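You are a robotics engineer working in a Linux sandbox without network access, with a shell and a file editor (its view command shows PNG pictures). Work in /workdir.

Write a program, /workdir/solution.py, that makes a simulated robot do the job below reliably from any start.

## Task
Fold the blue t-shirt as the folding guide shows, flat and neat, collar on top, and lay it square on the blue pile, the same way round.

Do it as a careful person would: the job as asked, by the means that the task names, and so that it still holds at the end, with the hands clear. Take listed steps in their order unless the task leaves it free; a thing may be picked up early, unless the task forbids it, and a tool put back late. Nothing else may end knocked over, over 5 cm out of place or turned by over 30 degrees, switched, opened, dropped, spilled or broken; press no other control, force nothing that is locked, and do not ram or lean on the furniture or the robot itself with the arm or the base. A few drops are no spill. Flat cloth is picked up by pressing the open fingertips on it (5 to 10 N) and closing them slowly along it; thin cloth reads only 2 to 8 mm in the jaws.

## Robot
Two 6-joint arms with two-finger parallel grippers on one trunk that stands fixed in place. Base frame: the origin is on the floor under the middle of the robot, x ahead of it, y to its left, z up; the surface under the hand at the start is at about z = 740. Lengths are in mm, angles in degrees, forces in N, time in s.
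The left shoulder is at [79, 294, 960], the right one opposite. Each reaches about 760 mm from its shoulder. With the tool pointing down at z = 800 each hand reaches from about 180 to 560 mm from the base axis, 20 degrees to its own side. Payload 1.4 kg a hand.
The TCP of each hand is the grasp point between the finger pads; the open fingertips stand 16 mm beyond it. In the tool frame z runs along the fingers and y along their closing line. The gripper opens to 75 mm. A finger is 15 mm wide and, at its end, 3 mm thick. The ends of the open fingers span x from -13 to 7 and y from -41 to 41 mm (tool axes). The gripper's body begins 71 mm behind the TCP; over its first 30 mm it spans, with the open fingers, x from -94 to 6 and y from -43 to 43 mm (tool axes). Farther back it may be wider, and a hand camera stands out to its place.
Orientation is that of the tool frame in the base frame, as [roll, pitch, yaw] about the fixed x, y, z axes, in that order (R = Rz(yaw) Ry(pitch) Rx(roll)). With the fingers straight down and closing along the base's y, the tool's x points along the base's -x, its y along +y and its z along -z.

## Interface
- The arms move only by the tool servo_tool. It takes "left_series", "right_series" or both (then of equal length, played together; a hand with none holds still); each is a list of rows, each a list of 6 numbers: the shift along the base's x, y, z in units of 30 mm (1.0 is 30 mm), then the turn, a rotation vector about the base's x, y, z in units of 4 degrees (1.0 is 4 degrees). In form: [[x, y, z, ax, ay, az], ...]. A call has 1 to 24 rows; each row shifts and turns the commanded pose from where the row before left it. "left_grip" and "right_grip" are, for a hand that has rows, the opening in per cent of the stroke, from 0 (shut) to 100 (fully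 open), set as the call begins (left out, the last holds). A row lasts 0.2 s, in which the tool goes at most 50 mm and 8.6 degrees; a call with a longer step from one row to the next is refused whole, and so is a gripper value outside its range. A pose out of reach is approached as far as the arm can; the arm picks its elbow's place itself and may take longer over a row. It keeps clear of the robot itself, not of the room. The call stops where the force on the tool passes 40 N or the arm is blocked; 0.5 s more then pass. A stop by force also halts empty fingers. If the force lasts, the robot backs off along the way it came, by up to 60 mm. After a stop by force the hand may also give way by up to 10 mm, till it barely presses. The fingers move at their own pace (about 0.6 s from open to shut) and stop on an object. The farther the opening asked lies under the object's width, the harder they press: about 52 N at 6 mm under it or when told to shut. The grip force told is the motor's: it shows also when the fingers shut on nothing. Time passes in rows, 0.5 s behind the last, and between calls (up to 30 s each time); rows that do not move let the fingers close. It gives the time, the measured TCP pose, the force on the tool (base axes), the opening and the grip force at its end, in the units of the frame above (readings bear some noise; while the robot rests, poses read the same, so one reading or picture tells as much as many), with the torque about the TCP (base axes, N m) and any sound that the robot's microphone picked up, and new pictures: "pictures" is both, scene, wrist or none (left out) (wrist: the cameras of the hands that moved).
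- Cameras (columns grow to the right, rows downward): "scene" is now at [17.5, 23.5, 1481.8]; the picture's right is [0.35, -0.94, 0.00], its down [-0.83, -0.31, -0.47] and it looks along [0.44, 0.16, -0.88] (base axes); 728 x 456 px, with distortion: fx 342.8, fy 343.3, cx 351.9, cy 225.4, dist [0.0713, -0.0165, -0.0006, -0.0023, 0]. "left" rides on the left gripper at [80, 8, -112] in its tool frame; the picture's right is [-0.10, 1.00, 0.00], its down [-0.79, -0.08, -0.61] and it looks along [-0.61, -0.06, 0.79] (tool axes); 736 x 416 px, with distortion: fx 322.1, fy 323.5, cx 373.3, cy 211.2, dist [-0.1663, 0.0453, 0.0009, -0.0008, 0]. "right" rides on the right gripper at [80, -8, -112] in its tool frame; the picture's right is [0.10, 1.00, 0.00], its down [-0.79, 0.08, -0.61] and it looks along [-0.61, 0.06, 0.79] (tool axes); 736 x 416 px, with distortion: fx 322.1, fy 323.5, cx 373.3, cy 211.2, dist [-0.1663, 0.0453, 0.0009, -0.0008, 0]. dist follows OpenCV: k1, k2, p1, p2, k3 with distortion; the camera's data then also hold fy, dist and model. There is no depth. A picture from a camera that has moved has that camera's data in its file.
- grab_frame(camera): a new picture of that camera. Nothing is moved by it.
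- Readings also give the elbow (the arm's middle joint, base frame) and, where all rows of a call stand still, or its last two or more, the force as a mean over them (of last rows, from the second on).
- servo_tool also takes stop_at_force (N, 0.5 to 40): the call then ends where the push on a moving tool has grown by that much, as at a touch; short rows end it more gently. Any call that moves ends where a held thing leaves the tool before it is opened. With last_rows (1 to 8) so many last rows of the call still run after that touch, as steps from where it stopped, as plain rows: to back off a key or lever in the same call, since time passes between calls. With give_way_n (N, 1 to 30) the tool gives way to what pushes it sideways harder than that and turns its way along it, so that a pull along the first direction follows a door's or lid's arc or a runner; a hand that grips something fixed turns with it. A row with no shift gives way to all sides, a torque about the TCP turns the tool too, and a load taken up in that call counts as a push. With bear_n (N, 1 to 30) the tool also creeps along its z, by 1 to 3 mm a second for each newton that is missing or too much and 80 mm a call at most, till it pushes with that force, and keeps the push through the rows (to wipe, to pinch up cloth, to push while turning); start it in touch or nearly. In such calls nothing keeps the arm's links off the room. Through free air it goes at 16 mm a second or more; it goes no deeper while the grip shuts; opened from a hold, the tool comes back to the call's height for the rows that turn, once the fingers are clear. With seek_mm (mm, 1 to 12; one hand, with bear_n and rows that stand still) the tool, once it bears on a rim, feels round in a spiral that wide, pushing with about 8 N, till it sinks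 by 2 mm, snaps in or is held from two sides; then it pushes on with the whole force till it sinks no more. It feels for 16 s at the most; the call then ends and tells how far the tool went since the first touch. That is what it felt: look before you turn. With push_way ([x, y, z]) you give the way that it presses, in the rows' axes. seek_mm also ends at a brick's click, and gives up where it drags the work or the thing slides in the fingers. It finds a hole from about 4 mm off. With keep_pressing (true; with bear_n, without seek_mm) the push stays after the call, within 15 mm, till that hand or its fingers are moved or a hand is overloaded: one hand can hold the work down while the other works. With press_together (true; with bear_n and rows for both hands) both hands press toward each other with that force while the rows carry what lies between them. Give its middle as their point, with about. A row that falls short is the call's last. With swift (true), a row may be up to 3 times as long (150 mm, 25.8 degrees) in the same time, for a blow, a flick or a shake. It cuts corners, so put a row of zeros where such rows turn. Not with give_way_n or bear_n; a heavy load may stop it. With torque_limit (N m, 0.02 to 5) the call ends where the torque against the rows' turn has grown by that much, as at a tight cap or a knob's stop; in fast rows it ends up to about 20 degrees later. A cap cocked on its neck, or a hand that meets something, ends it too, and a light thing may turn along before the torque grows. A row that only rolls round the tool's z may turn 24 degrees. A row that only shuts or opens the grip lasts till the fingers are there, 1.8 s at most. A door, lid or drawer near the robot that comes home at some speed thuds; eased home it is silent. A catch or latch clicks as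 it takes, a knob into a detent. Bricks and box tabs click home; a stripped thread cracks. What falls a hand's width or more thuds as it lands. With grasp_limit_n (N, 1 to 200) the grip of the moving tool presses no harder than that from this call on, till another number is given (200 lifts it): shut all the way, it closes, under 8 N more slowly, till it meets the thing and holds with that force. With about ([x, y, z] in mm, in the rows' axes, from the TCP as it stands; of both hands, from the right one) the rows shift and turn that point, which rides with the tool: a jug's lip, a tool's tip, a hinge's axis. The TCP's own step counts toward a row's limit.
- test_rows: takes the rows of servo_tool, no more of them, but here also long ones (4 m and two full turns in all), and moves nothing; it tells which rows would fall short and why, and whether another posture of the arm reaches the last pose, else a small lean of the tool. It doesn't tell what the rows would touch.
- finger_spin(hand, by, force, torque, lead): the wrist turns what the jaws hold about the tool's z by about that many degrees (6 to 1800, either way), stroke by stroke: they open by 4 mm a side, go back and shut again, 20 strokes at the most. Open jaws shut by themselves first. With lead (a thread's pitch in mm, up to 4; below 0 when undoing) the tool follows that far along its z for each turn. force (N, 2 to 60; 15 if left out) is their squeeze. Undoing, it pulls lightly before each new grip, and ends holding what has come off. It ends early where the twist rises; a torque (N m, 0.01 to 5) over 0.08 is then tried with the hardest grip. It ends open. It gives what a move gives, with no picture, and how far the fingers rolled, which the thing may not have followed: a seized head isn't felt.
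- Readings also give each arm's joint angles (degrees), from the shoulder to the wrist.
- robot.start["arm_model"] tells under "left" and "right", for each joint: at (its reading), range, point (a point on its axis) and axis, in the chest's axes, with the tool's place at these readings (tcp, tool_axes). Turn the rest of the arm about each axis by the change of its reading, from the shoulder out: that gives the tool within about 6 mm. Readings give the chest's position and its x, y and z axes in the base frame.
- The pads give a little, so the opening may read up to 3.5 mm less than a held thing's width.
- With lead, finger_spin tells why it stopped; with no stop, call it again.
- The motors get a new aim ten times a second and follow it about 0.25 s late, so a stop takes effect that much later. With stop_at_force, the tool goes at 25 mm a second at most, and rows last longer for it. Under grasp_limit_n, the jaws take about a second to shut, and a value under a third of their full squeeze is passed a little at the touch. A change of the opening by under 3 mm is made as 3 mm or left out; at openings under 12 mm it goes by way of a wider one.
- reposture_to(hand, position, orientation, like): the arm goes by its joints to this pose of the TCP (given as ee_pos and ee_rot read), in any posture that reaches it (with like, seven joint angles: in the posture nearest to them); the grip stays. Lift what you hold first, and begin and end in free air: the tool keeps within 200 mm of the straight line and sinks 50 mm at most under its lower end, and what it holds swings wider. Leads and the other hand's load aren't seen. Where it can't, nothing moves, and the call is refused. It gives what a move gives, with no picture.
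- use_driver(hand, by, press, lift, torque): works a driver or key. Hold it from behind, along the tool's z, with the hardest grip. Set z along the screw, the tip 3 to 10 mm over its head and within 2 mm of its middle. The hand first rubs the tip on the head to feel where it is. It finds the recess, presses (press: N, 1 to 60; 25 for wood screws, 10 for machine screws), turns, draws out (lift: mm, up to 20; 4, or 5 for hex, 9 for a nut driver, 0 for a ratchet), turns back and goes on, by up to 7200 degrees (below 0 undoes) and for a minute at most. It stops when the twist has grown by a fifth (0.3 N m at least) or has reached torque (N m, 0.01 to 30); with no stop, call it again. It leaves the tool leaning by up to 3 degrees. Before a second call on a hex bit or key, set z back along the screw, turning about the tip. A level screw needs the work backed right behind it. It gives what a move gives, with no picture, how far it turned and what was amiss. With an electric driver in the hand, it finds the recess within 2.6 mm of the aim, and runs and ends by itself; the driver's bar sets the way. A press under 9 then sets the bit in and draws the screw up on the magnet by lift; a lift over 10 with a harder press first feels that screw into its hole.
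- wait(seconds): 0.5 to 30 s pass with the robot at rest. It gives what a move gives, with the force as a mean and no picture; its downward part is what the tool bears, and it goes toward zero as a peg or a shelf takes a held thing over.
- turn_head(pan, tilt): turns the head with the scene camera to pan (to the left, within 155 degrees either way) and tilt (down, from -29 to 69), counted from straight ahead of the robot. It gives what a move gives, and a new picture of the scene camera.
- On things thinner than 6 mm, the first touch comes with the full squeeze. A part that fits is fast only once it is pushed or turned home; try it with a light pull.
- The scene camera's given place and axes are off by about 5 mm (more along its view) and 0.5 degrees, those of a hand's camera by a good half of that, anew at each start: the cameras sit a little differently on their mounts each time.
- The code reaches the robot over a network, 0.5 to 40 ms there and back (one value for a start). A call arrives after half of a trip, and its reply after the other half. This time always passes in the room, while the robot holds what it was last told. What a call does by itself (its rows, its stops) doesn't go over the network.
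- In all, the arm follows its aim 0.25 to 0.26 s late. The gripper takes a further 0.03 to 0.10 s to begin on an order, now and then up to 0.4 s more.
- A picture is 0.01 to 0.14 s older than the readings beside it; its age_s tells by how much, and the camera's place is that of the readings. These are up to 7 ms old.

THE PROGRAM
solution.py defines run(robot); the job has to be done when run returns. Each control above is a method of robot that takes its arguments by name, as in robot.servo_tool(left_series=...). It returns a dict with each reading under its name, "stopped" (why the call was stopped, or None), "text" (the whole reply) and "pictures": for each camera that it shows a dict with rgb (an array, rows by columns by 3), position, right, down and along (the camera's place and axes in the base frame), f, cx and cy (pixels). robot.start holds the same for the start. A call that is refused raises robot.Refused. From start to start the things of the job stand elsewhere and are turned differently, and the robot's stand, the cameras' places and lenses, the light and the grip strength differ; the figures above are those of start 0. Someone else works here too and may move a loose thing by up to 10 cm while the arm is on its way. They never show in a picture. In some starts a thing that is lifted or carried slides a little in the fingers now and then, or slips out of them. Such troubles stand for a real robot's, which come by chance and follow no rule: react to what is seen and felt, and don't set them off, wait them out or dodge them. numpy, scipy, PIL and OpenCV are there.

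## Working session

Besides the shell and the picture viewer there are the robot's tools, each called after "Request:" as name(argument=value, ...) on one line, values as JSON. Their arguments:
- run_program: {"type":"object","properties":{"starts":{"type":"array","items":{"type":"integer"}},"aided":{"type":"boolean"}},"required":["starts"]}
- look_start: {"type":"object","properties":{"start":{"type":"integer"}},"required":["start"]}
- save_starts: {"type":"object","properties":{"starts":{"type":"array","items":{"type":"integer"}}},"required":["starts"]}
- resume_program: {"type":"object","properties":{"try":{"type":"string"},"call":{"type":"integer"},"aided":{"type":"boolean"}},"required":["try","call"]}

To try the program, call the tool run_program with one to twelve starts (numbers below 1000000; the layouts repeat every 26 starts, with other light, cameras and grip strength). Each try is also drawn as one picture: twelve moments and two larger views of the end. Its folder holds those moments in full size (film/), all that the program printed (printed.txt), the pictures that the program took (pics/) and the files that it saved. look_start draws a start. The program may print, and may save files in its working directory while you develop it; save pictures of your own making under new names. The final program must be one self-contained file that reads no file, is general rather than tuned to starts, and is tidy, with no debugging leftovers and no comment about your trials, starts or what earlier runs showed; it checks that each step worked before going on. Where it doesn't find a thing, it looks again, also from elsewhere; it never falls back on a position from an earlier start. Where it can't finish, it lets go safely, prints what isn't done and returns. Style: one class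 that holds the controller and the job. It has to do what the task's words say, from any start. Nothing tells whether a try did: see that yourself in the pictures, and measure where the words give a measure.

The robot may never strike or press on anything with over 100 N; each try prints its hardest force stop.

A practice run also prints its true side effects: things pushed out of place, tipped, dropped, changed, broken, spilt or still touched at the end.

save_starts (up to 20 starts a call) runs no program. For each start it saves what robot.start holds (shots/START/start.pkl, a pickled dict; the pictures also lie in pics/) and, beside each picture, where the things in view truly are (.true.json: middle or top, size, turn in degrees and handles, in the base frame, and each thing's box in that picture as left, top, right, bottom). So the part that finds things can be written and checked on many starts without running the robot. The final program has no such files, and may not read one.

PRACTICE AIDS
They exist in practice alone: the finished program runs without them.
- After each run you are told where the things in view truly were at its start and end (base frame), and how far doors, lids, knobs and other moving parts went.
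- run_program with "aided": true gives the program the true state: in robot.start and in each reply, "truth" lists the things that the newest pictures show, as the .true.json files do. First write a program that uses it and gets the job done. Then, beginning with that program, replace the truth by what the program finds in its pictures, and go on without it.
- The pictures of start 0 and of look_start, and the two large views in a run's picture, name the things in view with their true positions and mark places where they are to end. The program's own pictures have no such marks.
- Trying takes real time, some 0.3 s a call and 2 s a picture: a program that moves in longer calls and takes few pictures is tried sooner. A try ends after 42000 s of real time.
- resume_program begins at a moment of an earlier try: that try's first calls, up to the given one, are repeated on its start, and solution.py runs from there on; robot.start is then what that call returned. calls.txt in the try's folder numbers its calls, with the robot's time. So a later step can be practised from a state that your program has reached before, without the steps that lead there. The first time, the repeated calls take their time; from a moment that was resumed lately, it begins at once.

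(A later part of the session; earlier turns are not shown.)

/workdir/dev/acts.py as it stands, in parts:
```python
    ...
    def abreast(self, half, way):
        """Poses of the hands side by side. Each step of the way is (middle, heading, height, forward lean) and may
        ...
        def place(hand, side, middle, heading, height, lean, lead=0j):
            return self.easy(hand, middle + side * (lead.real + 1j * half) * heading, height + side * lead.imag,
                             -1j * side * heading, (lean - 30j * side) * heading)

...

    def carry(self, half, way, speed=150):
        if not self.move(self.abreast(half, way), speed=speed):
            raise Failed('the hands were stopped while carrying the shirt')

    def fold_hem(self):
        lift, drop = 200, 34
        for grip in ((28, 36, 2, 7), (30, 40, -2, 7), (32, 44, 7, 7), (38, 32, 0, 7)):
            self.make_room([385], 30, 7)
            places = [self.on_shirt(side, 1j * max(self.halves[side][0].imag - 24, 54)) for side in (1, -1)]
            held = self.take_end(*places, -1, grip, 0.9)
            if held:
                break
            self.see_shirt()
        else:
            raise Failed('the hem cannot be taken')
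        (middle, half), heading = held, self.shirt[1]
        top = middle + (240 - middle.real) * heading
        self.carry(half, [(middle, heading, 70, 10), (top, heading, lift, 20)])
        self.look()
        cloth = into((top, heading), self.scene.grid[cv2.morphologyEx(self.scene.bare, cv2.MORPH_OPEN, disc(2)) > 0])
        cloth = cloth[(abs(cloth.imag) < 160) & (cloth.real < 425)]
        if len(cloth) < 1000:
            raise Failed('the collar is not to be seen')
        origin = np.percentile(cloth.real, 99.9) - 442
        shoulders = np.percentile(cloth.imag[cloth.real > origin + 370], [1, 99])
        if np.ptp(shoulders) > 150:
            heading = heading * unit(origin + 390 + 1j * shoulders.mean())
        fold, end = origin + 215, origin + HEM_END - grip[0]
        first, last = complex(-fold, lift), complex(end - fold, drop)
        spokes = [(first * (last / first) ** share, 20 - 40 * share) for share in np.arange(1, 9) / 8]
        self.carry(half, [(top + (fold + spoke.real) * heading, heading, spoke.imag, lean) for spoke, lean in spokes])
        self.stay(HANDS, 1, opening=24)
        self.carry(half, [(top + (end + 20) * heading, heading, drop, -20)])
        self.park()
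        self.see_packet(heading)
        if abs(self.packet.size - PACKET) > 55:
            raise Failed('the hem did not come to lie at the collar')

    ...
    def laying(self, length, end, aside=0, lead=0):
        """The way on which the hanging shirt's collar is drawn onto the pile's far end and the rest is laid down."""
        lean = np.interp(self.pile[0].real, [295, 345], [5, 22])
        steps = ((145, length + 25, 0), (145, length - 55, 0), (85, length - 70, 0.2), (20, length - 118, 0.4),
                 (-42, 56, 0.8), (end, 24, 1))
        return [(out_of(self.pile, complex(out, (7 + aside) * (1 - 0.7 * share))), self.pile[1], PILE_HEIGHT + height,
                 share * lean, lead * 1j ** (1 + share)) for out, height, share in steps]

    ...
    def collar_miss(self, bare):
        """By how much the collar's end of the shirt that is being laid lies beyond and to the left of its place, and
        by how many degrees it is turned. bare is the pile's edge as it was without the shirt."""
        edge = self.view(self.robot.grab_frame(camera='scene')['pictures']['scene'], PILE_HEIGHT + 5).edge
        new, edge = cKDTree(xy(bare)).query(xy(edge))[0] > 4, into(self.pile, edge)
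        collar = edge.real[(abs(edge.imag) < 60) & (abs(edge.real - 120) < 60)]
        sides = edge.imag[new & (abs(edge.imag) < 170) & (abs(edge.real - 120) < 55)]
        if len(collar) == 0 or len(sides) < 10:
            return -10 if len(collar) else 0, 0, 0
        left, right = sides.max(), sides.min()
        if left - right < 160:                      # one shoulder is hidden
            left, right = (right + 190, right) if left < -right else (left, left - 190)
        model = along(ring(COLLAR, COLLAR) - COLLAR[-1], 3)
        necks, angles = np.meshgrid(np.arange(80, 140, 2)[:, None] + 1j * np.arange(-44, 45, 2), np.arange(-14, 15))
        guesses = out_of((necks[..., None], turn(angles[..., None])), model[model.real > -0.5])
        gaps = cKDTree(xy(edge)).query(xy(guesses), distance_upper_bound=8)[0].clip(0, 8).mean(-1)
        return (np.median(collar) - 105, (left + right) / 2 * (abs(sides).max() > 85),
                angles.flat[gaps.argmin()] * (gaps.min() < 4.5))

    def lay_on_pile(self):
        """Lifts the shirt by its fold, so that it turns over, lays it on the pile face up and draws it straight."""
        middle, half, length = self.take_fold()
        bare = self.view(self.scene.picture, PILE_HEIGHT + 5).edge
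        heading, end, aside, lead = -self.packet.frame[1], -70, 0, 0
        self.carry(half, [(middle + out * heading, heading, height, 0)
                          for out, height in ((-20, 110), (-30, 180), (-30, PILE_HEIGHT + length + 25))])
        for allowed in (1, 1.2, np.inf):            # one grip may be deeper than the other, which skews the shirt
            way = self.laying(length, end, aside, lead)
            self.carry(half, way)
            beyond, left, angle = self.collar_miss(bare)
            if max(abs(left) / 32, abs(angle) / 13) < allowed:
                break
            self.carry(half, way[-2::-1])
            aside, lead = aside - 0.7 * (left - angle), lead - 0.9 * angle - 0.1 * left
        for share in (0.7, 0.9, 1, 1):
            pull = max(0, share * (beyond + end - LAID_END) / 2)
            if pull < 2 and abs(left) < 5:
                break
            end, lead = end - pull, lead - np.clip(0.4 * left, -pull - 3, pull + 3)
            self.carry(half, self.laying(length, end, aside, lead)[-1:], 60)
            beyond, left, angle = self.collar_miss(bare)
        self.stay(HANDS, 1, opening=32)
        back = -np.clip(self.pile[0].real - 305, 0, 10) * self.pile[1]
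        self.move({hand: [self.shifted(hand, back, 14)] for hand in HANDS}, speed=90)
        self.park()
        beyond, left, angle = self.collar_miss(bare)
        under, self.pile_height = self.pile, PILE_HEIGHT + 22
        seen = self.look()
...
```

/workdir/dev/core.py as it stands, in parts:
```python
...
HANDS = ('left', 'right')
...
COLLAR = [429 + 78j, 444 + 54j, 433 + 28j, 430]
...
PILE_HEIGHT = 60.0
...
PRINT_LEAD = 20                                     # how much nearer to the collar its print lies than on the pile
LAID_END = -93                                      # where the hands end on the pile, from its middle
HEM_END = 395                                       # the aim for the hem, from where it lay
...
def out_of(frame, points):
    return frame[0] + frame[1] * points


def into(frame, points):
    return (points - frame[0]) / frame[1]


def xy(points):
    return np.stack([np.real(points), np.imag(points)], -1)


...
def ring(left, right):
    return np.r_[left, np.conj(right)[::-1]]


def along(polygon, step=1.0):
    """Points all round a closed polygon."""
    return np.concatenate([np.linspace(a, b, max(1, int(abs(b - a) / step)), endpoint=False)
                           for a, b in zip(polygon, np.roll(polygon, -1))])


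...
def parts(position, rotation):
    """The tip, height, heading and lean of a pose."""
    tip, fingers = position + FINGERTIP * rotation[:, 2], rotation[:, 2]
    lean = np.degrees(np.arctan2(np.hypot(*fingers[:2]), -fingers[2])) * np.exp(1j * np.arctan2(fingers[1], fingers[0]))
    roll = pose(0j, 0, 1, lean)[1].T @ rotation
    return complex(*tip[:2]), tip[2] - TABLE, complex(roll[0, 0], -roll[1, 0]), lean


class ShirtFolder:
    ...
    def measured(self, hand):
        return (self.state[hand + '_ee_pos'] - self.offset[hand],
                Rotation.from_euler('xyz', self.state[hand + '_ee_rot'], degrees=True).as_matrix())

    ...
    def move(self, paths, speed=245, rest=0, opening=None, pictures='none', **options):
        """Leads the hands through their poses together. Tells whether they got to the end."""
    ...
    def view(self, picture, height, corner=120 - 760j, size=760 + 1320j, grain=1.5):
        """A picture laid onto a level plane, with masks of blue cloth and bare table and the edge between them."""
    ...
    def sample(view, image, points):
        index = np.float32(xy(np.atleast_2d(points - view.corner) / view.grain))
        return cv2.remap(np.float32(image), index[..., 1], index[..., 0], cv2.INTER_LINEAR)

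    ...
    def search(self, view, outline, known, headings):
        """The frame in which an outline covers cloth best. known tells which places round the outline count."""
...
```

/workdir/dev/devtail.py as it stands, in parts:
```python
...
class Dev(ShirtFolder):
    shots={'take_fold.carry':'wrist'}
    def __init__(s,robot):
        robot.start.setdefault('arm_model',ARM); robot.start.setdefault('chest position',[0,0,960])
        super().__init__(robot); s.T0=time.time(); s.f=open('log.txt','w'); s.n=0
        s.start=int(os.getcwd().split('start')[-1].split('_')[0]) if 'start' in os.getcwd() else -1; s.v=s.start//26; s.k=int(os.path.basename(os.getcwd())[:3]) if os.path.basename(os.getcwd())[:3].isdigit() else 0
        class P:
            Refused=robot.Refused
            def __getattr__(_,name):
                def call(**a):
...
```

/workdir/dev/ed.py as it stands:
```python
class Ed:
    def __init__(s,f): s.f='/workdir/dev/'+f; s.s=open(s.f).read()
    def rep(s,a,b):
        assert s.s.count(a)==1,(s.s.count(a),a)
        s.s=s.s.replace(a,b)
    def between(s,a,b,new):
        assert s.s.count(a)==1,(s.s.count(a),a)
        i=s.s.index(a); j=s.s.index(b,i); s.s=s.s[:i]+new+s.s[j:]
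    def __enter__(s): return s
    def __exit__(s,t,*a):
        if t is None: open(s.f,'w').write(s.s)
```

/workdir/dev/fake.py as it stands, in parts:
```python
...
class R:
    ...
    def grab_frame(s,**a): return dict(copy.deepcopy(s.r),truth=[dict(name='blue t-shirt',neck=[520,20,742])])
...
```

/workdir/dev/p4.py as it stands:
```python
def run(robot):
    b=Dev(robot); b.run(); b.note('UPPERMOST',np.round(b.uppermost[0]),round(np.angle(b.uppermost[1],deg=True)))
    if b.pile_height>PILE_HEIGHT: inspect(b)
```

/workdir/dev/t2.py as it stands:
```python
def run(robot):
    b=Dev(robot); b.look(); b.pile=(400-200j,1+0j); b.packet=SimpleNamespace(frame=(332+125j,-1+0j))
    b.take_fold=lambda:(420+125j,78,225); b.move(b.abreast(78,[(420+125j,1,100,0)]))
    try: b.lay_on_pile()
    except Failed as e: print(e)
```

View /tmp/a.png

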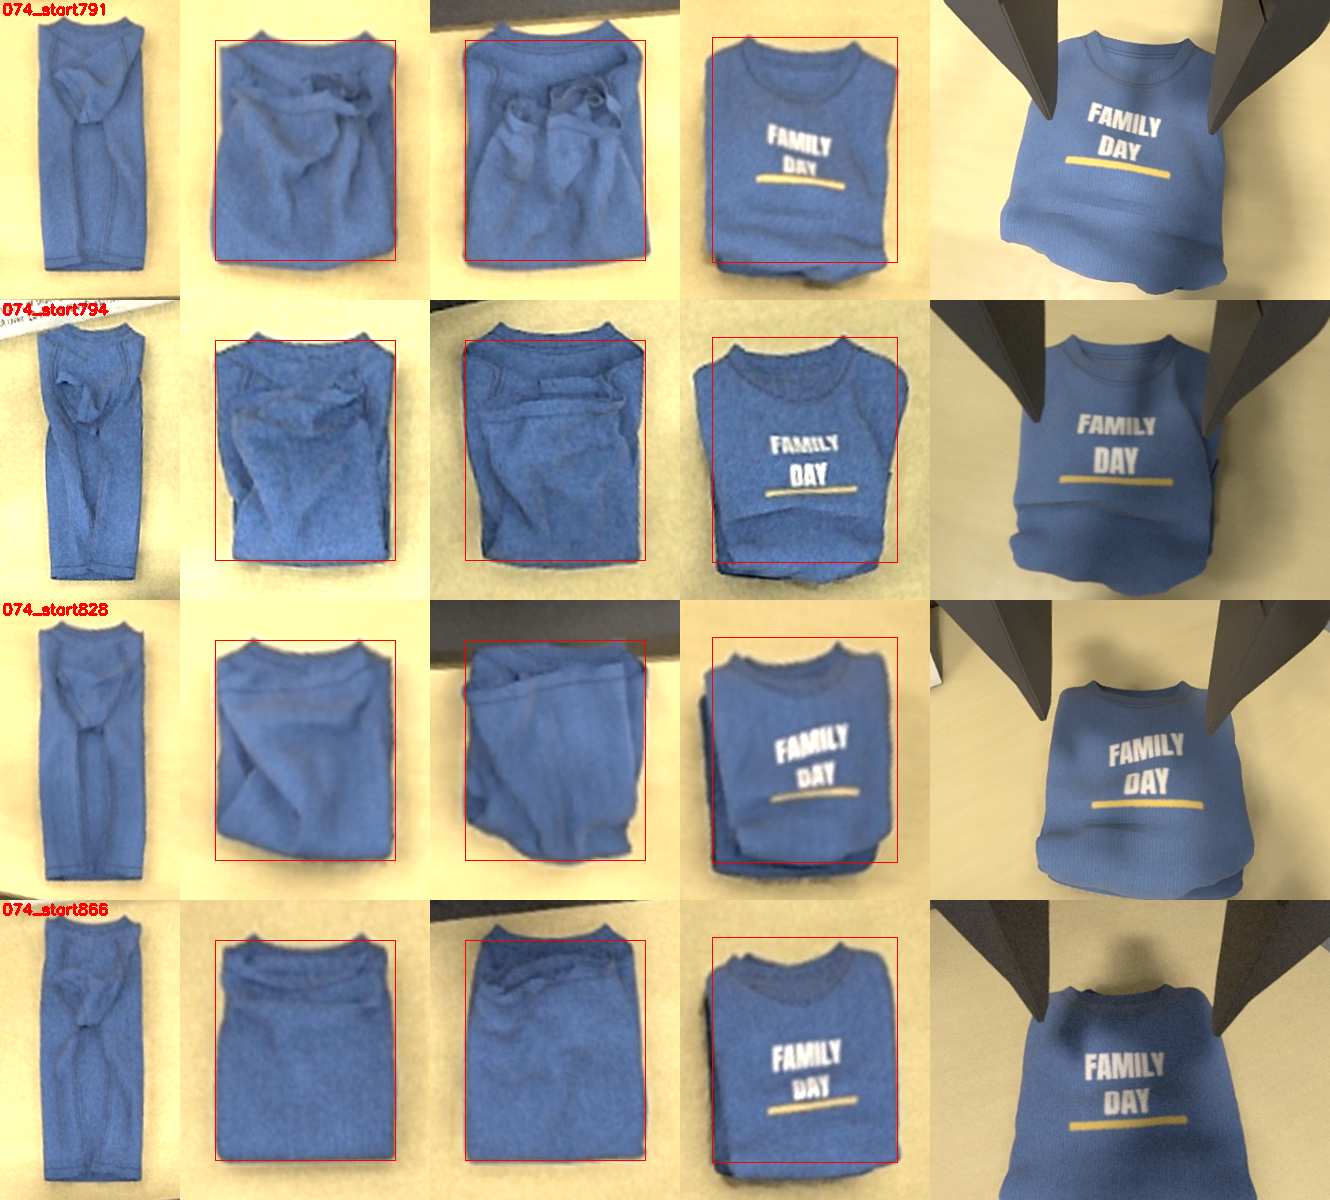

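```bash
cd /workdir/dev && cat hm.py pks.py | head -60; python3 hm.py ../runs/074_start* 2>&1 | cut -c1-200; sed -n '/STAGE fold_hem/,/STAGE turn/p' ../runs/074_start791/log.txt | grep -vE "touch|park" | cut -c1-250
```

```text
import re,sys,glob,ast,numpy as np
R=[]
for d in sorted(glob.glob('/workdir/runs/06[39]_*')+glob.glob('/workdir/runs/0[7-9]*')):
    T=open(d+'/log.txt').read()
    if 'STAGE turn_round' not in T or 'STAGE fold_hem' not in T: continue
    h=np.exp(1j*np.radians(float(re.findall(r'^shirt \S+ (\S+)deg',T.split('STAGE turn_round')[0],re.M)[-1])))
    T=T.split('STAGE fold_hem')[1].split('STAGE turn_round')[0]
    off=[np.array(re.findall(r'locate %s .*\[(.*)\]'%k,T)[-1].split(),float) for k in('left','right')]
    c=[np.array(x.split(),float) for x in re.findall(r'fold_hem.carry . t \S+ \[(.*?)\]',T)]
    L=[ast.literal_eval(l.split(' look ')[1].split(' PILE')[0]) for l in T.split('\n') if ' look ' in l][-2:]
    if not L[1]: continue
    top=complex(*(c[0]+c[1])[:2])/2; end=complex(*(c[2]+c[3])[:2])/2
    z=lambda p:complex(*p[:2])
    neck=z(L[1]['neck']); hem=(z(L[1]['own_corners'][0])+z(L[1]['own_corners'][1]))/2
    C=sorted([(z(p)-top)/h for p in L[1]['corners']],key=lambda q:q.real)
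    r=[((hem-neck)/h).real,((hem-neck)/h).imag,((neck-top)/h).imag,((end-neck)/h).real,(off[0][0]+off[1][0])/2,(off[0][1]+off[1][1])/2,((neck-top)/h).real-(C[0]+C[1]).real/2]; R.append(r)
    if d[-12:-9]>='070': print(d[-12:],'hem-neck %4d,%4d neck aside %4d hands-neck %4d off %4d,%4d len %d'%tuple(r))
R=np.array(R); print(R.mean(0).round(1),R.std(0).round(1))
for y,X in((1,[2,5]),(0,[3,4]),(6,[3,4])):
    A=np.c_[R[:,X],np.ones(len(R))]; k=np.linalg.lstsq(A,R[:,y],rcond=None)[0]; print(y,k.round(2),(R[:,y]-A@k).std().round(1))
"""pks.py out dirs: packet after the hem fold and after each turn"""
import sys; sys.path.insert(0,'/workdir/dev')
from rep import *
T=[]
for d in sys.argv[2:]:
    L=[l for l in looks(d) if 'packet' in l and l['stage'] in('fold_hem','turn_round')]
    if len(L)<2: continue
    r=np.ascontiguousarray(np.hstack([crop(l['f'],fr(l['packet']),750,270,230,1.4) for l in (L[0],L[-1])])); cv2.putText(r,d[-3:]+' x%d'%(len(L)-1),(2,12),0,0.45,(255,0,0),1); T.append(r)
T+=[T[0]*0]*(-len(T)%4)
Image.fromarray(np.vstack([np.hstack(T[i:i+4]) for i in range(0,len(T),4)])).save(sys.argv[1])
070_start780 hem-neck  -31,  52 neck aside  -38 hands-neck  -63 off   -5,  -9 len 214
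070_start781 hem-neck  -21,  14 neck aside  -11 hands-neck  -55 off   -3,  -7 len 209
070_start782 hem-neck  -34,   0 neck aside    3 hands-neck  -59 off  -10,  -6 len 212
070_start783 hem-neck  -31,  19 neck aside  -12 hands-neck  -59 off   -4,  -2 len 214
070_start784 hem-neck  -16,  33 neck aside  -21 hands-neck  -55 off   -7, -18 len 201
070_start785 hem-neck  -33,   5 neck aside    0 hands-neck  -54 off  -11,  -7 len 212
070_start786 hem-neck  -37,  17 neck aside  -13 hands-neck  -53 off   -9,  -5 len 206
070_start787 hem-neck  -23,   5 neck aside   -7 hands-neck  -53 off  -12,  -1 len 213
070_start788 hem-neck  -25,  16 neck aside   -2 hands-neck  -68 off    3,  14 len 213
070_start789 hem-neck  -28,   1 neck aside   -8 hands-neck  -69 off   -3,   0 len 207
070_start790 hem-neck   13,   5 neck aside   -3 hands-neck  -47 off   -6,  -6 len 194
070_start791 hem-neck  -37,   5 neck aside   11 hands-neck  -80 off    4,  14 len 211
071_start758 hem-neck   -9,   4 neck aside  -11 hands-neck  -46 off   -8, -20 len 202
071_start793 hem-neck  -38,  16 neck aside  -24 hands-neck  -57 off   -4, -27 len 214
071_start794 hem-neck  -47, -14 neck aside    0 hands-neck  -76 off    1,   7 len 222
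071_start795 hem-neck  -14,   6 neck aside   -6 hands-neck  -46 off  -15, -14 len 203
071_start796 hem-neck  -36,  10 neck aside    3 hands-neck  -51 off  -17,  19 len 210
071_start797 hem-neck  -41,   1 neck aside   -4 hands-neck  -60 off  -12,  -3 len 221
071_start798 hem-neck  -29,  23 neck aside  -32 hands-neck  -52 off  -10,  -2 len 211
071_start802 hem-neck  -27,   4 neck aside   -8 hands-neck  -56 off   -6,  -2 len 215
071_start805 hem-neck  -31,   5 neck aside  -11 hands-neck  -48 off  -17, -12 len 212
071_start808 hem-neck  -41,   0 neck aside   -1 hands-neck  -65 off   -5, -13 len 221
071_start812 hem-neck  -28,   8 neck aside   -6 hands-neck  -66 off    0,   1 len 211
072_start799 hem-neck  -25,   7 neck aside  -19 hands-neck  -67 off   -4, -16 len 216
072_start816 hem-neck  -15,   7 neck aside  -12 hands-neck  -58 off    0, -11 len 208
072_start819 hem-neck  -39,   7 neck aside  -25 hands-neck  -64 off    4, -15 len 216
072_start828 hem-neck  -28,   8 neck aside    6 hands-neck  -53 off  -11,   6 len 205
072_start829 hem-neck  -30,  -2 neck aside  -11 hands-neck  -55 off   -6, -10 len 215
072_start830 hem-neck  -23,  -9 neck aside    5 hands-neck  -63 off    4,  16 len 204
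072_start832 hem-neck  -14,   5 neck aside   -8 hands-neck  -55 off   -3,   3 len 210
072_start834 hem-neck  -44,   4 neck aside  -20 hands-neck  -66 off   -6, -23 len 224
072_start835 hem-neck  -26,   3 neck aside   -5 hands-neck  -60 off   -4,  -2 len 214
072_start838 hem-neck  -30,   3 neck aside  -12 hands-neck  -53 off   -4,  -8 len 211
072_start841 hem-neck  -31,  -3 neck aside  -10 hands-neck  -38 off  -20, -16 len 210
072_start842 hem-neck  -26,   4 neck aside  -16 hands-neck  -64 off    7, -23 len 212
Traceback (most recent call last):
  File "/workdir/dev/hm.py", line 4, in <module>
    T=open(d+'/log.txt').read()
      ~~~~^^^^^^^^^^^^^^
FileNotFoundError: [Errno 2] No such file or directory: '/workdir/runs/073_start858/log.txt'
STAGE fold_hem call 68 real 1038
69 pinch l t 90.4 [228.3 114.1 782.2] off [ 1.2  0.2 -2. ] F [-0.1, -0.7, 0.0] cop - w 36.0  
69 pinch r t 90.4 [221.7 -32.5 781.5] off [ 0.7 -0.2 -2.7] F [-0.8, 0.5, 1.6] cop - w 35.7  
locate left (-20-9j) 0.92 offset [28.  14.  -3.6]
locate right (-17+27j) 0.81 offset [23.   5.  -0.3]
70 pinch l t 91.4 [226.5 113.  772.5] off [ 0.1 -0.8 -1.7] F [1.0, -0.1, 1.0] cop - w 36.0  
70 pinch r t 91.4 [220.2 -32.9 771.4] off [-0.5 -0.7 -3.5] F [-0.7, -1.3, 0.4] cop - w 35.7  
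locate left (1+2j) 0.94 offset [ 8.   5.  -2.2]
locate right (-2-3j) 0.97 offset [ 6.  32.   7.4]
75 pinch.press l t 95.7 [246.6 106.5 760.7] off [ 3.2 -4.6 -0.2] F [-0.2, 0.6, 7.7] cop -6 w 1.4  
75 pinch.press r t 95.7 [242.8 -24.6 759.9] off [ 2.1  5.3 -1.3] F [-1.6, -2.7, 9.4] cop 2 w 2.4  
76 take_end l t 96.6 [246.4 110.8 788.3] off [-0.   0.6  0.4] F [-0.1, -0.6, -1.6] cop - w 1.4  
76 take_end r t 96.6 [241.3 -28.9 786.4] off [ 0.6 -0.6 -1.5] F [0.6, 0.1, -2.0] cop - w 2.4  
77 fold_hem.carry l t 98.6 [237.5 110.7 952.9] off [-0.1  0.3 -0. ] F [-0.3, 1.1, -1.1] cop - w 1.4  
77 fold_hem.carry r t 98.6 [231.8 -26.7 951.8] off [-0.1  1.  -1.1] F [-0.8, -0.5, -1.6] cop - w 2.4  
78 look {'centre': [398.0, 43.0, 788.0], 'corners': [[248.0, 113.0, 919.0], [241.0, -16.0, 931.0], [576.0, -42.0, 751.0], [576.0, 127.0, 750.0]], 'top_z': 946.0, 'own_corners': [[231.0, 30.0, 916.0], [236.0, 76.0, 918.0], [494.0, -10.0, 750.0], [483.
pile 394,-323 7deg False
79 fold_hem.carry l t 102.6 [501.5 106.2 789.4] off [ 1.3 -0.1  2.4] F [-2.0, -1.2, 1.0] cop - w 1.4  
79 fold_hem.carry r t 102.6 [500.7 -34.5 787.8] off [ 3.  -0.1  1.1] F [-6.1, -2.4, -0.6] cop - w 2.4  
80 fold_hem.stay l t 103.5 [500.9 106.9 787.7] off [0.7 0.6 0.7] F [1.6, -0.1, -0.1] cop - w 24.1  
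80 fold_hem.stay r t 103.5 [500.8 -34.2 787.8] off [3.1 0.2 1.1] F [-0.7, -0.1, 0.5] cop - w 24.5  
81 fold_hem.carry l t 104.5 [521.5 106.3 788.3] off [1.3 0.4 1.3] F [-6.4, 1.8, -0.3] cop - w 24.1  
81 fold_hem.carry r t 104.5 [516.2 -36.5 784.5] off [-0.3 -1.1 -2. ] F [5.2, 2.3, 0.1] cop - w 24.5  
83 look {'centre': [453.0, 43.0, 754.0], 'corners': [[355.0, 134.0, 753.0], [362.0, -43.0, 757.0], [582.0, -35.0, 746.0], [576.0, 127.0, 750.0]], 'top_z': 794.0, 'own_corners': [[530.0, 46.0, 768.0], [528.0, 86.0, 751.0], [494.0, -10.0, 746.0], [481.
pile 394,-323 7deg True
packet 450,37 -0deg (223+177j)
STAGE turn_round call 83 real 1497
```

```bash
cd /workdir/dev && cp acts.py acts_v9.py && cp core.py core_v9.py && python3 - <<'E'
from ed import Ed
with Ed('acts.py') as e:
    e.rep('''    def fold_hem(self):''','''    def carry_taut(self, half, way):
        """Carries, then draws the hands apart till the cloth holds them back. Gives half their new span."""
        def span(place):
            return np.linalg.norm(place('left')[0] - place('right')[0])

        self.carry(half, way)
        for _ in range(4):
            if span(self.aim.get) - span(self.measured) > 6:
                break
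            half += 3
            self.carry(half, way[-1:])
        return half

    def fold_hem(self):''')
    e.rep('''        self.carry(half, [(middle, heading, 70, 10), (top, heading, lift, 20)])''','''        half = self.carry_taut(half, [(middle, heading, 70, 10), (top, heading, lift, 20)])''')
    e.rep('''        self.carry(half, [(top + (fold + spoke.real) * heading, heading, spoke.imag, lean) for spoke, lean in spokes])
''','''        way = [(top + (fold + spoke.real) * heading, heading, spoke.imag, lean) for spoke, lean in spokes]
        half = self.carry_taut(half, way[:6])
        self.carry(half, way[6:])
''')
    e.rep('''out_of(self.pile, complex(out, (7 + aside) * (1 - 0.7 * share)))''','''out_of(self.pile, out + 1j * (7 + aside) * (1 - 0.7 * share))''')
    e.between('''        edge = self.view(self.robot.grab_frame(camera='scene')['pictures']['scene'], PILE_HEIGHT + 5).edge
''','''        model = along(ring(COLLAR''','''        view = self.view(self.robot.grab_frame(camera='scene')['pictures']['scene'], PILE_HEIGHT + 5)
        new, edge = cKDTree(xy(bare)).query(xy(view.edge))[0] > 4, into(self.pile, view.edge)
        collar = edge.real[(abs(edge.imag) < 60) & (abs(edge.real - 120) < 60)]
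        sides = edge.imag[new & (abs(edge.imag) < 170) & (abs(edge.real - 120) < 55)]
        if len(collar) == 0:
            return 0, 0, 0
        left, right = sides.max(initial=80), sides.min(initial=-80)
        if self.sample(view, view.cloth | view.table, out_of(self.pile, 100 + 1j * np.arange(65, 110))).mean() < 0.5:
            left = right + 190                      # the left hand hides that shoulder
''')
    e.rep('''        return (np.median(collar) - 105, (left + right) / 2 * (abs(sides).max() > 85),
                angles.flat[gaps.argmin()] * (gaps.min() < 4.5))''','''        return np.median(collar) - 105, (left + right) / 2, angles.flat[gaps.argmin()] * (gaps.min() < 4.5)''')
    e.rep("-self.packet.frame[1], -70, 0, 0","-self.packet.frame[1], -66, 0, 0")
    e.rep('''            self.carry(half, way)
            beyond, left''','''            half = self.carry_taut(self.carry_taut(half, way[:1]), way[1:])
            beyond, left''')
    e.between('''        for share in (0.7, 0.9, 1, 1):''','''            self.carry(half, self.laying(length, end, aside, lead)[-1:], 60)''','''        for share in (0.7, 0.8, 1, 1, 1):
            hands = into(self.pile, np.mean([parts(*self.measured(hand))[0] for hand in HANDS])).real
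            pull = max(0, share * (max(beyond, 2 * beyond - 5) + hands - LAID_END) / 2)
            shift = 0.3 * (3.5 * angle - left) * (abs(angle) > 2)
            if pull < 2 and abs(left) < 5 and abs(angle) < 4:
                break
            pull = min(pull, end.real - LAID_END + 14)
            swerve = np.clip(0.4 * (left + shift), -pull - 3, pull + 3)
            end, lead = complex(end.real - pull, np.clip(end.imag + shift, -12, 12)), lead - swerve
''')
with Ed('core.py') as e:
    e.rep('LAID_END = -93 ','LAID_END = -88 ')
E
python3 - <<'E'
import re,numpy as np,glob
# hands' tips in the seen pile's frame at the end of the pull, against the true near edge
for d in sorted(glob.glob('/workdir/runs/074_*')):
    T=open(d+'/log.txt').read().split('STAGE lay_on_pile')[1].split('STAGE')[0]
    x,y,a=map(float,re.search(r'pile (\S+),(\S+) (\S+)deg MISS',T).groups()); h=np.exp(1j*np.radians(a))
    c=[np.array(p.split(),float) for p in re.findall(r'lay_on_pile.carry . t \S+ \[(.*?)\]',T)[-2:]]; o=[np.array(p.split(),float) for p in re.findall(r'lay_on_pile.carry .*off \[(.*?)\]',T)[-2:]]
    lean=np.interp(x,[295,345],[5,22]); print(d[-3:],round(((complex(*(c[0]+c[1])[:2])/2-complex(x,y))/h).real+16*np.sin(np.radians(lean))*.95,1),round((o[0][0]+o[1][0])/2,1),end=' | ')
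E
sed -i "s/shots={'take_fold.carry':'wrist'}/shots={'fold_hem.carry':'both','fold_hem.stay':'both'}/" devtail.py; sh mk.sh t2.py && python3 fake.py 24 $(ls /workdir/runs/072_start828/pics/*_scene.png | tail -2 | head -1) 2>&1 | tail -5; sh mk.sh p4.py
```

```text
758 -91.8 4.2 | 780 -96.4 3.3 | 781 -95.3 2.0 | 791 -89.3 4.8 | 794 -87.7 2.0 | 805 -94.8 1.5 | 828 -76.0 4.0 | 858 -93.0 4.3 | 859 -94.1 2.5 | 861 -86.3 1.2 | 862 -92.4 3.6 | 866 -82.9 0.5 | the shirt did not come to lie square on the pile
time 25.999999999999993
```

```bash
cd /workdir/dev && python3 - <<'E'
from ed import Ed
with Ed('acts.py') as e:
    e.rep("pull = max(0, share * (max(beyond, 2 * beyond - 5) + hands - LAID_END) / 2)","pull = max(0, share * (0.75 * max(beyond, 2 * beyond - 6) + 0.25 * (hands - LAID_END)))")
    e.rep("for share in (0.7, 0.8, 1, 1, 1):","for share in (0.8, 0.8, 1, 1, 1, 1):")
    e.rep("end.real - LAID_END + 14)","end.real - LAID_END + 17)")
    e.rep('''            self.carry(half, self.laying(length, end, aside, lead)[-1:], 60)
''','''            if not self.move(self.abreast(half, self.laying(length, end, aside, lead)[-1:]), speed=60):
                break
''')
    e.rep('''    def carry(self, half, way, speed=150):
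        if not self.move(self.abreast(half, way), speed=speed):''','''    def carry(self, half, way):
        if not self.move(self.abreast(half, way), speed=150):''')
with Ed('core.py') as e:
    e.rep('LAID_END = -88 ','LAID_END = -90 ')
E
sh mk.sh t2.py && python3 fake.py 24 $(ls /workdir/runs/072_start828/pics/*_scene.png | tail -2 | head -1) 2>&1 | tail -5; sh mk.sh p4.py
```

```text
the shirt did not come to lie square on the pile
time 26.89999999999999
```

Request:
run_program(starts=[866,791,794,828,758,862,790,796,865,789,870,871], aided=true)

```text
start 866: the program ran to its end; ended at 233 s after 161 calls; force stops 0; side effects: none; picture: runs/075_start866/film.png
truly, at the start (base frame, mm): blue t-shirt middle [425.0, 12.0, 742.0], its own corners (two of the hem, then the upper outer ends) [[172.0, -121.0, 742.0], [219.0, 209.0, 742.0], [573.0, 245.0, 743.0], [503.0, -254.0, 743.0]], the middle of its top edge [625.0, -17.0, 742.0], 100% lying open; folded blue t-shirt middle [400.0, -483.0, 792.0], turned -119.0 degrees; folded blue t-shirt middle [398.0, -487.0, 771.0], turned -118.0 degrees; folded blue t-shirt middle [405.0, -483.0, 750.0], turned -120.0 degrees
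truly, at the end (base frame, mm): blue t-shirt middle [375.0, -472.0, 817.0], its own corners (two of the hem, then the upper outer ends) [[459.0, -512.0, 809.0], [418.0, -563.0, 806.0], [415.0, -487.0, 821.0], [364.0, -543.0, 826.0]], the middle of its top edge [466.0, -542.0, 804.0], 26% lying open; folded blue t-shirt middle [389.0, -486.0, 792.0], turned -128.0 degrees; folded blue t-shirt middle [387.0, -489.0, 771.0], turned -127.0 degrees; folded blue t-shirt middle [393.0, -491.0, 750.0], turned -126.0 degrees

start 791: the program ran to its end; ended at 218 s after 159 calls; force stops 0; side effects: none; picture: runs/075_start791/film.png
truly, at the start (base frame, mm): blue t-shirt middle [480.0, 39.0, 742.0], its own corners (two of the hem, then the upper outer ends) [[244.0, -123.0, 742.0], [252.0, 210.0, 742.0], [600.0, 289.0, 743.0], [589.0, -216.0, 743.0]], the middle of its top edge [682.0, 34.0, 742.0], 100% lying open; folded blue t-shirt middle [410.0, -320.0, 792.0], turned -84.0 degrees; folded blue t-shirt middle [416.0, -321.0, 771.0], turned -83.0 degrees; folded blue t-shirt middle [421.0, -316.0, 750.0], turned -85.0 degrees
truly, at the end (base frame, mm): blue t-shirt middle [389.0, -320.0, 817.0], its own corners (two of the hem, then the upper outer ends) [[487.0, -276.0, 807.0], [446.0, -354.0, 804.0], [442.0, -282.0, 818.0], [435.0, -370.0, 815.0]], the middle of its top edge [514.0, -315.0, 804.0], 29% lying open; folded blue t-shirt middle [407.0, -326.0, 792.0], turned -87.0 degrees; folded blue t-shirt middle [414.0, -328.0, 771.0], turned -86.0 degrees; folded blue t-shirt middle [419.0, -324.0, 750.0], turned -85.0 degrees

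start 794: the program ran to its end; ended at 244 s after 166 calls; force stops 0; side effects: none; picture: runs/075_start794/film.png
truly, at the start (base frame, mm): blue t-shirt middle [412.0, 140.0, 742.0], its own corners (two of the hem, then the upper outer ends) [[175.0, -19.0, 742.0], [186.0, 314.0, 742.0], [535.0, 388.0, 743.0], [519.0, -116.0, 743.0]], the middle of its top edge [615.0, 133.0, 742.0], 100% lying open; folded blue t-shirt middle [417.0, -363.0, 792.0], turned -76.0 degrees; folded blue t-shirt middle [424.0, -363.0, 771.0], turned -75.0 degrees; folded blue t-shirt middle [428.0, -356.0, 750.0], turned -78.0 degrees
truly, at the end (base frame, mm): blue t-shirt middle [378.0, -367.0, 817.0], its own corners (two of the hem, then the upper outer ends) [[448.0, -327.0, 805.0], [427.0, -385.0, 808.0], [448.0, -328.0, 817.0], [417.0, -392.0, 817.0]], the middle of its top edge [510.0, -350.0, 804.0], 29% lying open; folded blue t-shirt middle [411.0, -369.0, 792.0], turned -80.0 degrees; folded blue t-shirt middle [418.0, -368.0, 771.0], turned -79.0 degrees; folded blue t-shirt middle [422.0, -365.0, 750.0], turned -78.0 degrees

start 828: the program ran to its end; ended at 215 s after 145 calls; force stops 0; side effects: none; picture: runs/075_start828/film.png
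truly, at the start (base frame, mm): blue t-shirt middle [492.0, -5.0, 742.0], its own corners (two of the hem, then the upper outer ends) [[291.0, -208.0, 742.0], [235.0, 120.0, 742.0], [562.0, 263.0, 743.0], [647.0, -234.0, 743.0]], the middle of its top edge [691.0, 30.0, 742.0], 100% lying open; folded blue t-shirt middle [466.0, -432.0, 792.0], turned -125.0 degrees; folded blue t-shirt middle [462.0, -436.0, 771.0], turned -124.0 degrees; folded blue t-shirt middle [470.0, -435.0, 750.0], turned -127.0 degrees
truly, at the end (base frame, mm): blue t-shirt middle [444.0, -392.0, 815.0], its own corners (two of the hem, then the upper outer ends) [[532.0, -439.0, 807.0], [467.0, -476.0, 808.0], [508.0, -375.0, 819.0], [438.0, -460.0, 820.0]], the middle of its top edge [535.0, -475.0, 804.0], 29% lying open; folded blue t-shirt middle [463.0, -415.0, 792.0], turned -133.0 degrees; folded blue t-shirt middle [460.0, -418.0, 771.0], turned -131.0 degrees; folded blue t-shirt middle [466.0, -420.0, 750.0], turned -129.0 degrees

start 758: the program ran to its end; ended at 209 s after 157 calls; force stops 0; side effects: none; picture: runs/075_start758/film.png
truly, at the start (base frame, mm): blue t-shirt middle [510.0, 69.0, 742.0], its own corners (two of the hem, then the upper outer ends) [[289.0, -112.0, 742.0], [268.0, 220.0, 742.0], [608.0, 328.0, 743.0], [639.0, -176.0, 743.0]], the middle of its top edge [712.0, 81.0, 742.0], 100% lying open; folded blue t-shirt middle [449.0, -331.0, 792.0], turned -65.0 degrees; folded blue t-shirt middle [455.0, -340.0, 771.0], turned -64.0 degrees; folded blue t-shirt middle [458.0, -331.0, 750.0], turned -67.0 degrees
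truly, at the end (base frame, mm): blue t-shirt middle [441.0, -342.0, 816.0], its own corners (two of the hem, then the upper outer ends) [[479.0, -218.0, 814.0], [545.0, -359.0, 812.0], [453.0, -289.0, 814.0], [503.0, -367.0, 825.0]], the middle of its top edge [549.0, -301.0, 804.0], 30% lying open; folded blue t-shirt middle [450.0, -326.0, 792.0], turned -65.0 degrees; folded blue t-shirt middle [455.0, -333.0, 771.0], turned -63.0 degrees; folded blue t-shirt middle [457.0, -327.0, 750.0], turned -63.0 degrees

start 862: the program ran to its end; ended at 232 s after 162 calls; force stops 0; side effects: none; picture: runs/075_start862/film.png
truly, at the start (base frame, mm): blue t-shirt middle [510.0, 69.0, 742.0], its own corners (two of the hem, then the upper outer ends) [[289.0, -112.0, 742.0], [268.0, 220.0, 742.0], [608.0, 328.0, 743.0], [639.0, -176.0, 743.0]], the middle of its top edge [712.0, 81.0, 742.0], 100% lying open; folded blue t-shirt middle [449.0, -331.0, 792.0], turned -65.0 degrees; folded blue t-shirt middle [455.0, -340.0, 771.0], turned -64.0 degrees; folded blue t-shirt middle [458.0, -331.0, 750.0], turned -67.0 degrees
truly, at the end (base frame, mm): blue t-shirt middle [435.0, -329.0, 816.0], its own corners (two of the hem, then the upper outer ends) [[506.0, -252.0, 809.0], [536.0, -351.0, 805.0], [441.0, -307.0, 813.0], [472.0, -366.0, 830.0]], the middle of its top edge [540.0, -280.0, 804.0], 28% lying open; folded blue t-shirt middle [446.0, -327.0, 792.0], turned -65.0 degrees; folded blue t-shirt middle [452.0, -334.0, 771.0], turned -64.0 degrees; folded blue t-shirt middle [456.0, -331.0, 750.0], turned -65.0 degrees

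start 790: the program ran to its end; ended at 248 s after 167 calls; force stops 0; side effects: none; picture: runs/075_start790/film.png
truly, at the start (base frame, mm): blue t-shirt middle [424.0, 65.0, 742.0], its own corners (two of the hem, then the upper outer ends) [[218.0, -132.0, 742.0], [172.0, 198.0, 742.0], [503.0, 331.0, 743.0], [571.0, -168.0, 743.0]], the middle of its top edge [625.0, 93.0, 742.0], 100% lying open; folded blue t-shirt middle [292.0, -367.0, 792.0], turned -91.0 degrees; folded blue t-shirt middle [296.0, -374.0, 771.0], turned -89.0 degrees; folded blue t-shirt middle [301.0, -370.0, 750.0], turned -92.0 degrees
truly, at the end (base frame, mm): blue t-shirt middle [276.0, -373.0, 815.0], its own corners (two of the hem, then the upper outer ends) [[384.0, -318.0, 807.0], [365.0, -422.0, 812.0], [312.0, -323.0, 816.0], [299.0, -449.0, 814.0]], the middle of its top edge [392.0, -387.0, 804.0], 28% lying open; folded blue t-shirt middle [293.0, -363.0, 792.0], turned -95.0 degrees; folded blue t-shirt middle [296.0, -373.0, 771.0], turned -94.0 degrees; folded blue t-shirt middle [300.0, -373.0, 750.0], turned -94.0 degrees

start 796: the program ran to its end; ended at 241 s after 173 calls; force stops 1, the hardest at 44 N; side effects: none; picture: runs/075_start796/film.png
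truly, at the start (base frame, mm): blue t-shirt middle [464.0, 58.0, 742.0], its own corners (two of the hem, then the upper outer ends) [[225.0, -100.0, 742.0], [238.0, 233.0, 742.0], [588.0, 305.0, 743.0], [568.0, -199.0, 743.0]], the middle of its top edge [666.0, 50.0, 742.0], 100% lying open; folded blue t-shirt middle [330.0, -466.0, 792.0], turned -81.0 degrees; folded blue t-shirt middle [336.0, -467.0, 771.0], turned -80.0 degrees; folded blue t-shirt middle [341.0, -461.0, 750.0], turned -83.0 degrees
truly, at the end (base frame, mm): blue t-shirt middle [308.0, -476.0, 817.0], its own corners (two of the hem, then the upper outer ends) [[377.0, -434.0, 807.0], [391.0, -513.0, 808.0], [385.0, -431.0, 815.0], [349.0, -523.0, 812.0]], the middle of its top edge [429.0, -469.0, 804.0], 28% lying open; folded blue t-shirt middle [330.0, -479.0, 792.0], turned -89.0 degrees; folded blue t-shirt middle [335.0, -477.0, 771.0], turned -88.0 degrees; folded blue t-shirt middle [341.0, -473.0, 750.0], turned -85.0 degrees

start 865: the program ran to its end; ended at 224 s after 159 calls; force stops 0; side effects: none; picture: runs/075_start865/film.png
truly, at the start (base frame, mm): blue t-shirt middle [429.0, 80.0, 742.0], its own corners (two of the hem, then the upper outer ends) [[204.0, -97.0, 742.0], [190.0, 236.0, 742.0], [532.0, 337.0, 743.0], [554.0, -167.0, 743.0]], the middle of its top edge [631.0, 89.0, 742.0], 100% lying open; folded blue t-shirt middle [377.0, -356.0, 792.0], turned -104.0 degrees; folded blue t-shirt middle [378.0, -366.0, 771.0], turned -103.0 degrees; folded blue t-shirt middle [384.0, -359.0, 750.0], turned -105.0 degrees
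truly, at the end (base frame, mm): blue t-shirt middle [359.0, -356.0, 816.0], its own corners (two of the hem, then the upper outer ends) [[465.0, -335.0, 807.0], [413.0, -430.0, 810.0], [413.0, -312.0, 822.0], [394.0, -414.0, 823.0]], the middle of its top edge [476.0, -384.0, 804.0], 28% lying open; folded blue t-shirt middle [374.0, -362.0, 792.0], turned -103.0 degrees; folded blue t-shirt middle [376.0, -372.0, 771.0], turned -102.0 degrees; folded blue t-shirt middle [380.0, -371.0, 750.0], turned -102.0 degrees

start 789: the program ran to its end; ended at 334 s after 231 calls; force stops 0; side effects: none; picture: runs/075_start789/film.png
truly, at the start (base frame, mm): blue t-shirt middle [496.0, -63.0, 742.0], its own corners (two of the hem, then the upper outer ends) [[271.0, -238.0, 742.0], [258.0, 94.0, 742.0], [600.0, 194.0, 743.0], [620.0, -311.0, 743.0]], the middle of its top edge [698.0, -55.0, 742.0], 100% lying open; folded blue t-shirt middle [330.0, -359.0, 792.0], turned -99.0 degrees; folded blue t-shirt middle [332.0, -368.0, 771.0], turned -98.0 degrees; folded blue t-shirt middle [338.0, -365.0, 750.0], turned -100.0 degrees
truly, at the end (base frame, mm): blue t-shirt middle [310.0, -349.0, 815.0], its own corners (two of the hem, then the upper outer ends) [[394.0, -323.0, 809.0], [384.0, -433.0, 808.0], [350.0, -320.0, 815.0], [348.0, -389.0, 815.0]], the middle of its top edge [427.0, -375.0, 804.0], 30% lying open; folded blue t-shirt middle [319.0, -357.0, 792.0], turned -96.0 degrees; folded blue t-shirt middle [324.0, -363.0, 771.0], turned -95.0 degrees; folded blue t-shirt middle [331.0, -361.0, 750.0], turned -95.0 degrees

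start 870: the program ran to its end; ended at 239 s after 173 calls; force stops 0; side effects: none; picture: runs/075_start870/film.png
truly, at the start (base frame, mm): blue t-shirt middle [435.0, 61.0, 742.0], its own corners (two of the hem, then the upper outer ends) [[248.0, -154.0, 742.0], [171.0, 170.0, 742.0], [487.0, 332.0, 744.0], [605.0, -157.0, 743.0]], the middle of its top edge [632.0, 108.0, 742.0], 100% lying open; folded blue t-shirt middle [418.0, -345.0, 792.0], turned -93.0 degrees; folded blue t-shirt middle [421.0, -354.0, 771.0], turned -92.0 degrees; folded blue t-shirt middle [427.0, -350.0, 750.0], turned -95.0 degrees
truly, at the end (base frame, mm): blue t-shirt middle [398.0, -352.0, 816.0], its own corners (two of the hem, then the upper outer ends) [[495.0, -325.0, 808.0], [494.0, -413.0, 806.0], [417.0, -276.0, 822.0], [427.0, -402.0, 814.0]], the middle of its top edge [515.0, -350.0, 804.0], 27% lying open; folded blue t-shirt middle [421.0, -353.0, 792.0], turned -92.0 degrees; folded blue t-shirt middle [425.0, -359.0, 771.0], turned -91.0 degrees; folded blue t-shirt middle [432.0, -357.0, 750.0], turned -90.0 degrees

start 871: the program ran to its end; ended at 264 s after 184 calls; force stops 0; side effects: none; picture: runs/075_start871/film.png
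truly, at the start (base frame, mm): blue t-shirt middle [482.0, -13.0, 742.0], its own corners (two of the hem, then the upper outer ends) [[258.0, -190.0, 742.0], [242.0, 143.0, 742.0], [584.0, 245.0, 743.0], [608.0, -259.0, 743.0]], the middle of its top edge [684.0, -3.0, 742.0], 100% lying open; folded blue t-shirt middle [482.0, -486.0, 792.0], turned -83.0 degrees; folded blue t-shirt middle [489.0, -487.0, 771.0], turned -82.0 degrees; folded blue t-shirt middle [494.0, -481.0, 750.0], turned -85.0 degrees
truly, at the end (base frame, mm): blue t-shirt middle [448.0, -513.0, 815.0], its own corners (two of the hem, then the upper outer ends) [[535.0, -459.0, 811.0], [545.0, -557.0, 809.0], [470.0, -469.0, 816.0], [513.0, -537.0, 817.0]], the middle of its top edge [566.0, -513.0, 804.0], 30% lying open; folded blue t-shirt middle [476.0, -505.0, 792.0], turned -88.0 degrees; folded blue t-shirt middle [482.0, -505.0, 771.0], turned -87.0 degrees; folded blue t-shirt middle [488.0, -460.0, 750.0], turned -75.0 degrees
```

```bash
cd /workdir/dev && ls ../runs | tail -15 && wc -l core.py acts.py && python3 score.py ../runs/075_* 2>&1 | tail -40
```

```text
074_start861
074_start862
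074_start866
075_start758
075_start789
075_start790
075_start791
075_start794
075_start796
075_start828
075_start862
075_start865
075_start866
075_start870
075_start871
  384 core.py
  565 acts.py
  949 total
075_start758 156 219x185 y -11 rot   0 far  -5 near   5 L  -9 R  12 neck  -8 worst 12 top 837
075_start789 230 220x186 y   7 rot  -2 far   3 near  -6 L   7 R  -1 neck -10 worst 10 top 836
075_start790 166 214x184 y  -3 rot   4 far  -4 near  -8 L   6 R   2 neck -19 worst 19 top 834
075_start791 158 222x179 y   5 rot  -2 far   1 near  -4 L   1 R   0 neck   4 worst  5 top 842
075_start794 165 233x166 y   8 rot   0 far  -4 near  11 L  -1 R -17 neck  -6 worst 18 top 843
075_start796 172 227x167 y  -2 rot   0 far  -6 near  10 L   5 R   5 neck   8 worst 17 top 842
075_start828 144 224x174 y   5 rot   0 far -11 near  10 L   2 R -10 neck  -1 worst 11 top 835
075_start862 161 211x178 y   4 rot  -1 far   0 near -13 L   2 R  -8 neck   0 worst 13 top 839
075_start865 158 222x175 y   1 rot   0 far  -1 near  -2 L   0 R  -5 neck  -1 worst  9 top 838
075_start866 160 216x162 y   4 rot   0 far -10 near   0 L  -7 R -17 neck   0 worst 22 top 840
075_start870 172 214x162 y   5 rot   5 far -11 near  -2 L   0 R  -7 neck  -9 worst 22 top 836
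075_start871 183 219x187 y -12 rot   3 far -15 near  12 L  -6 R  16 neck  -5 worst 16 top 841
```

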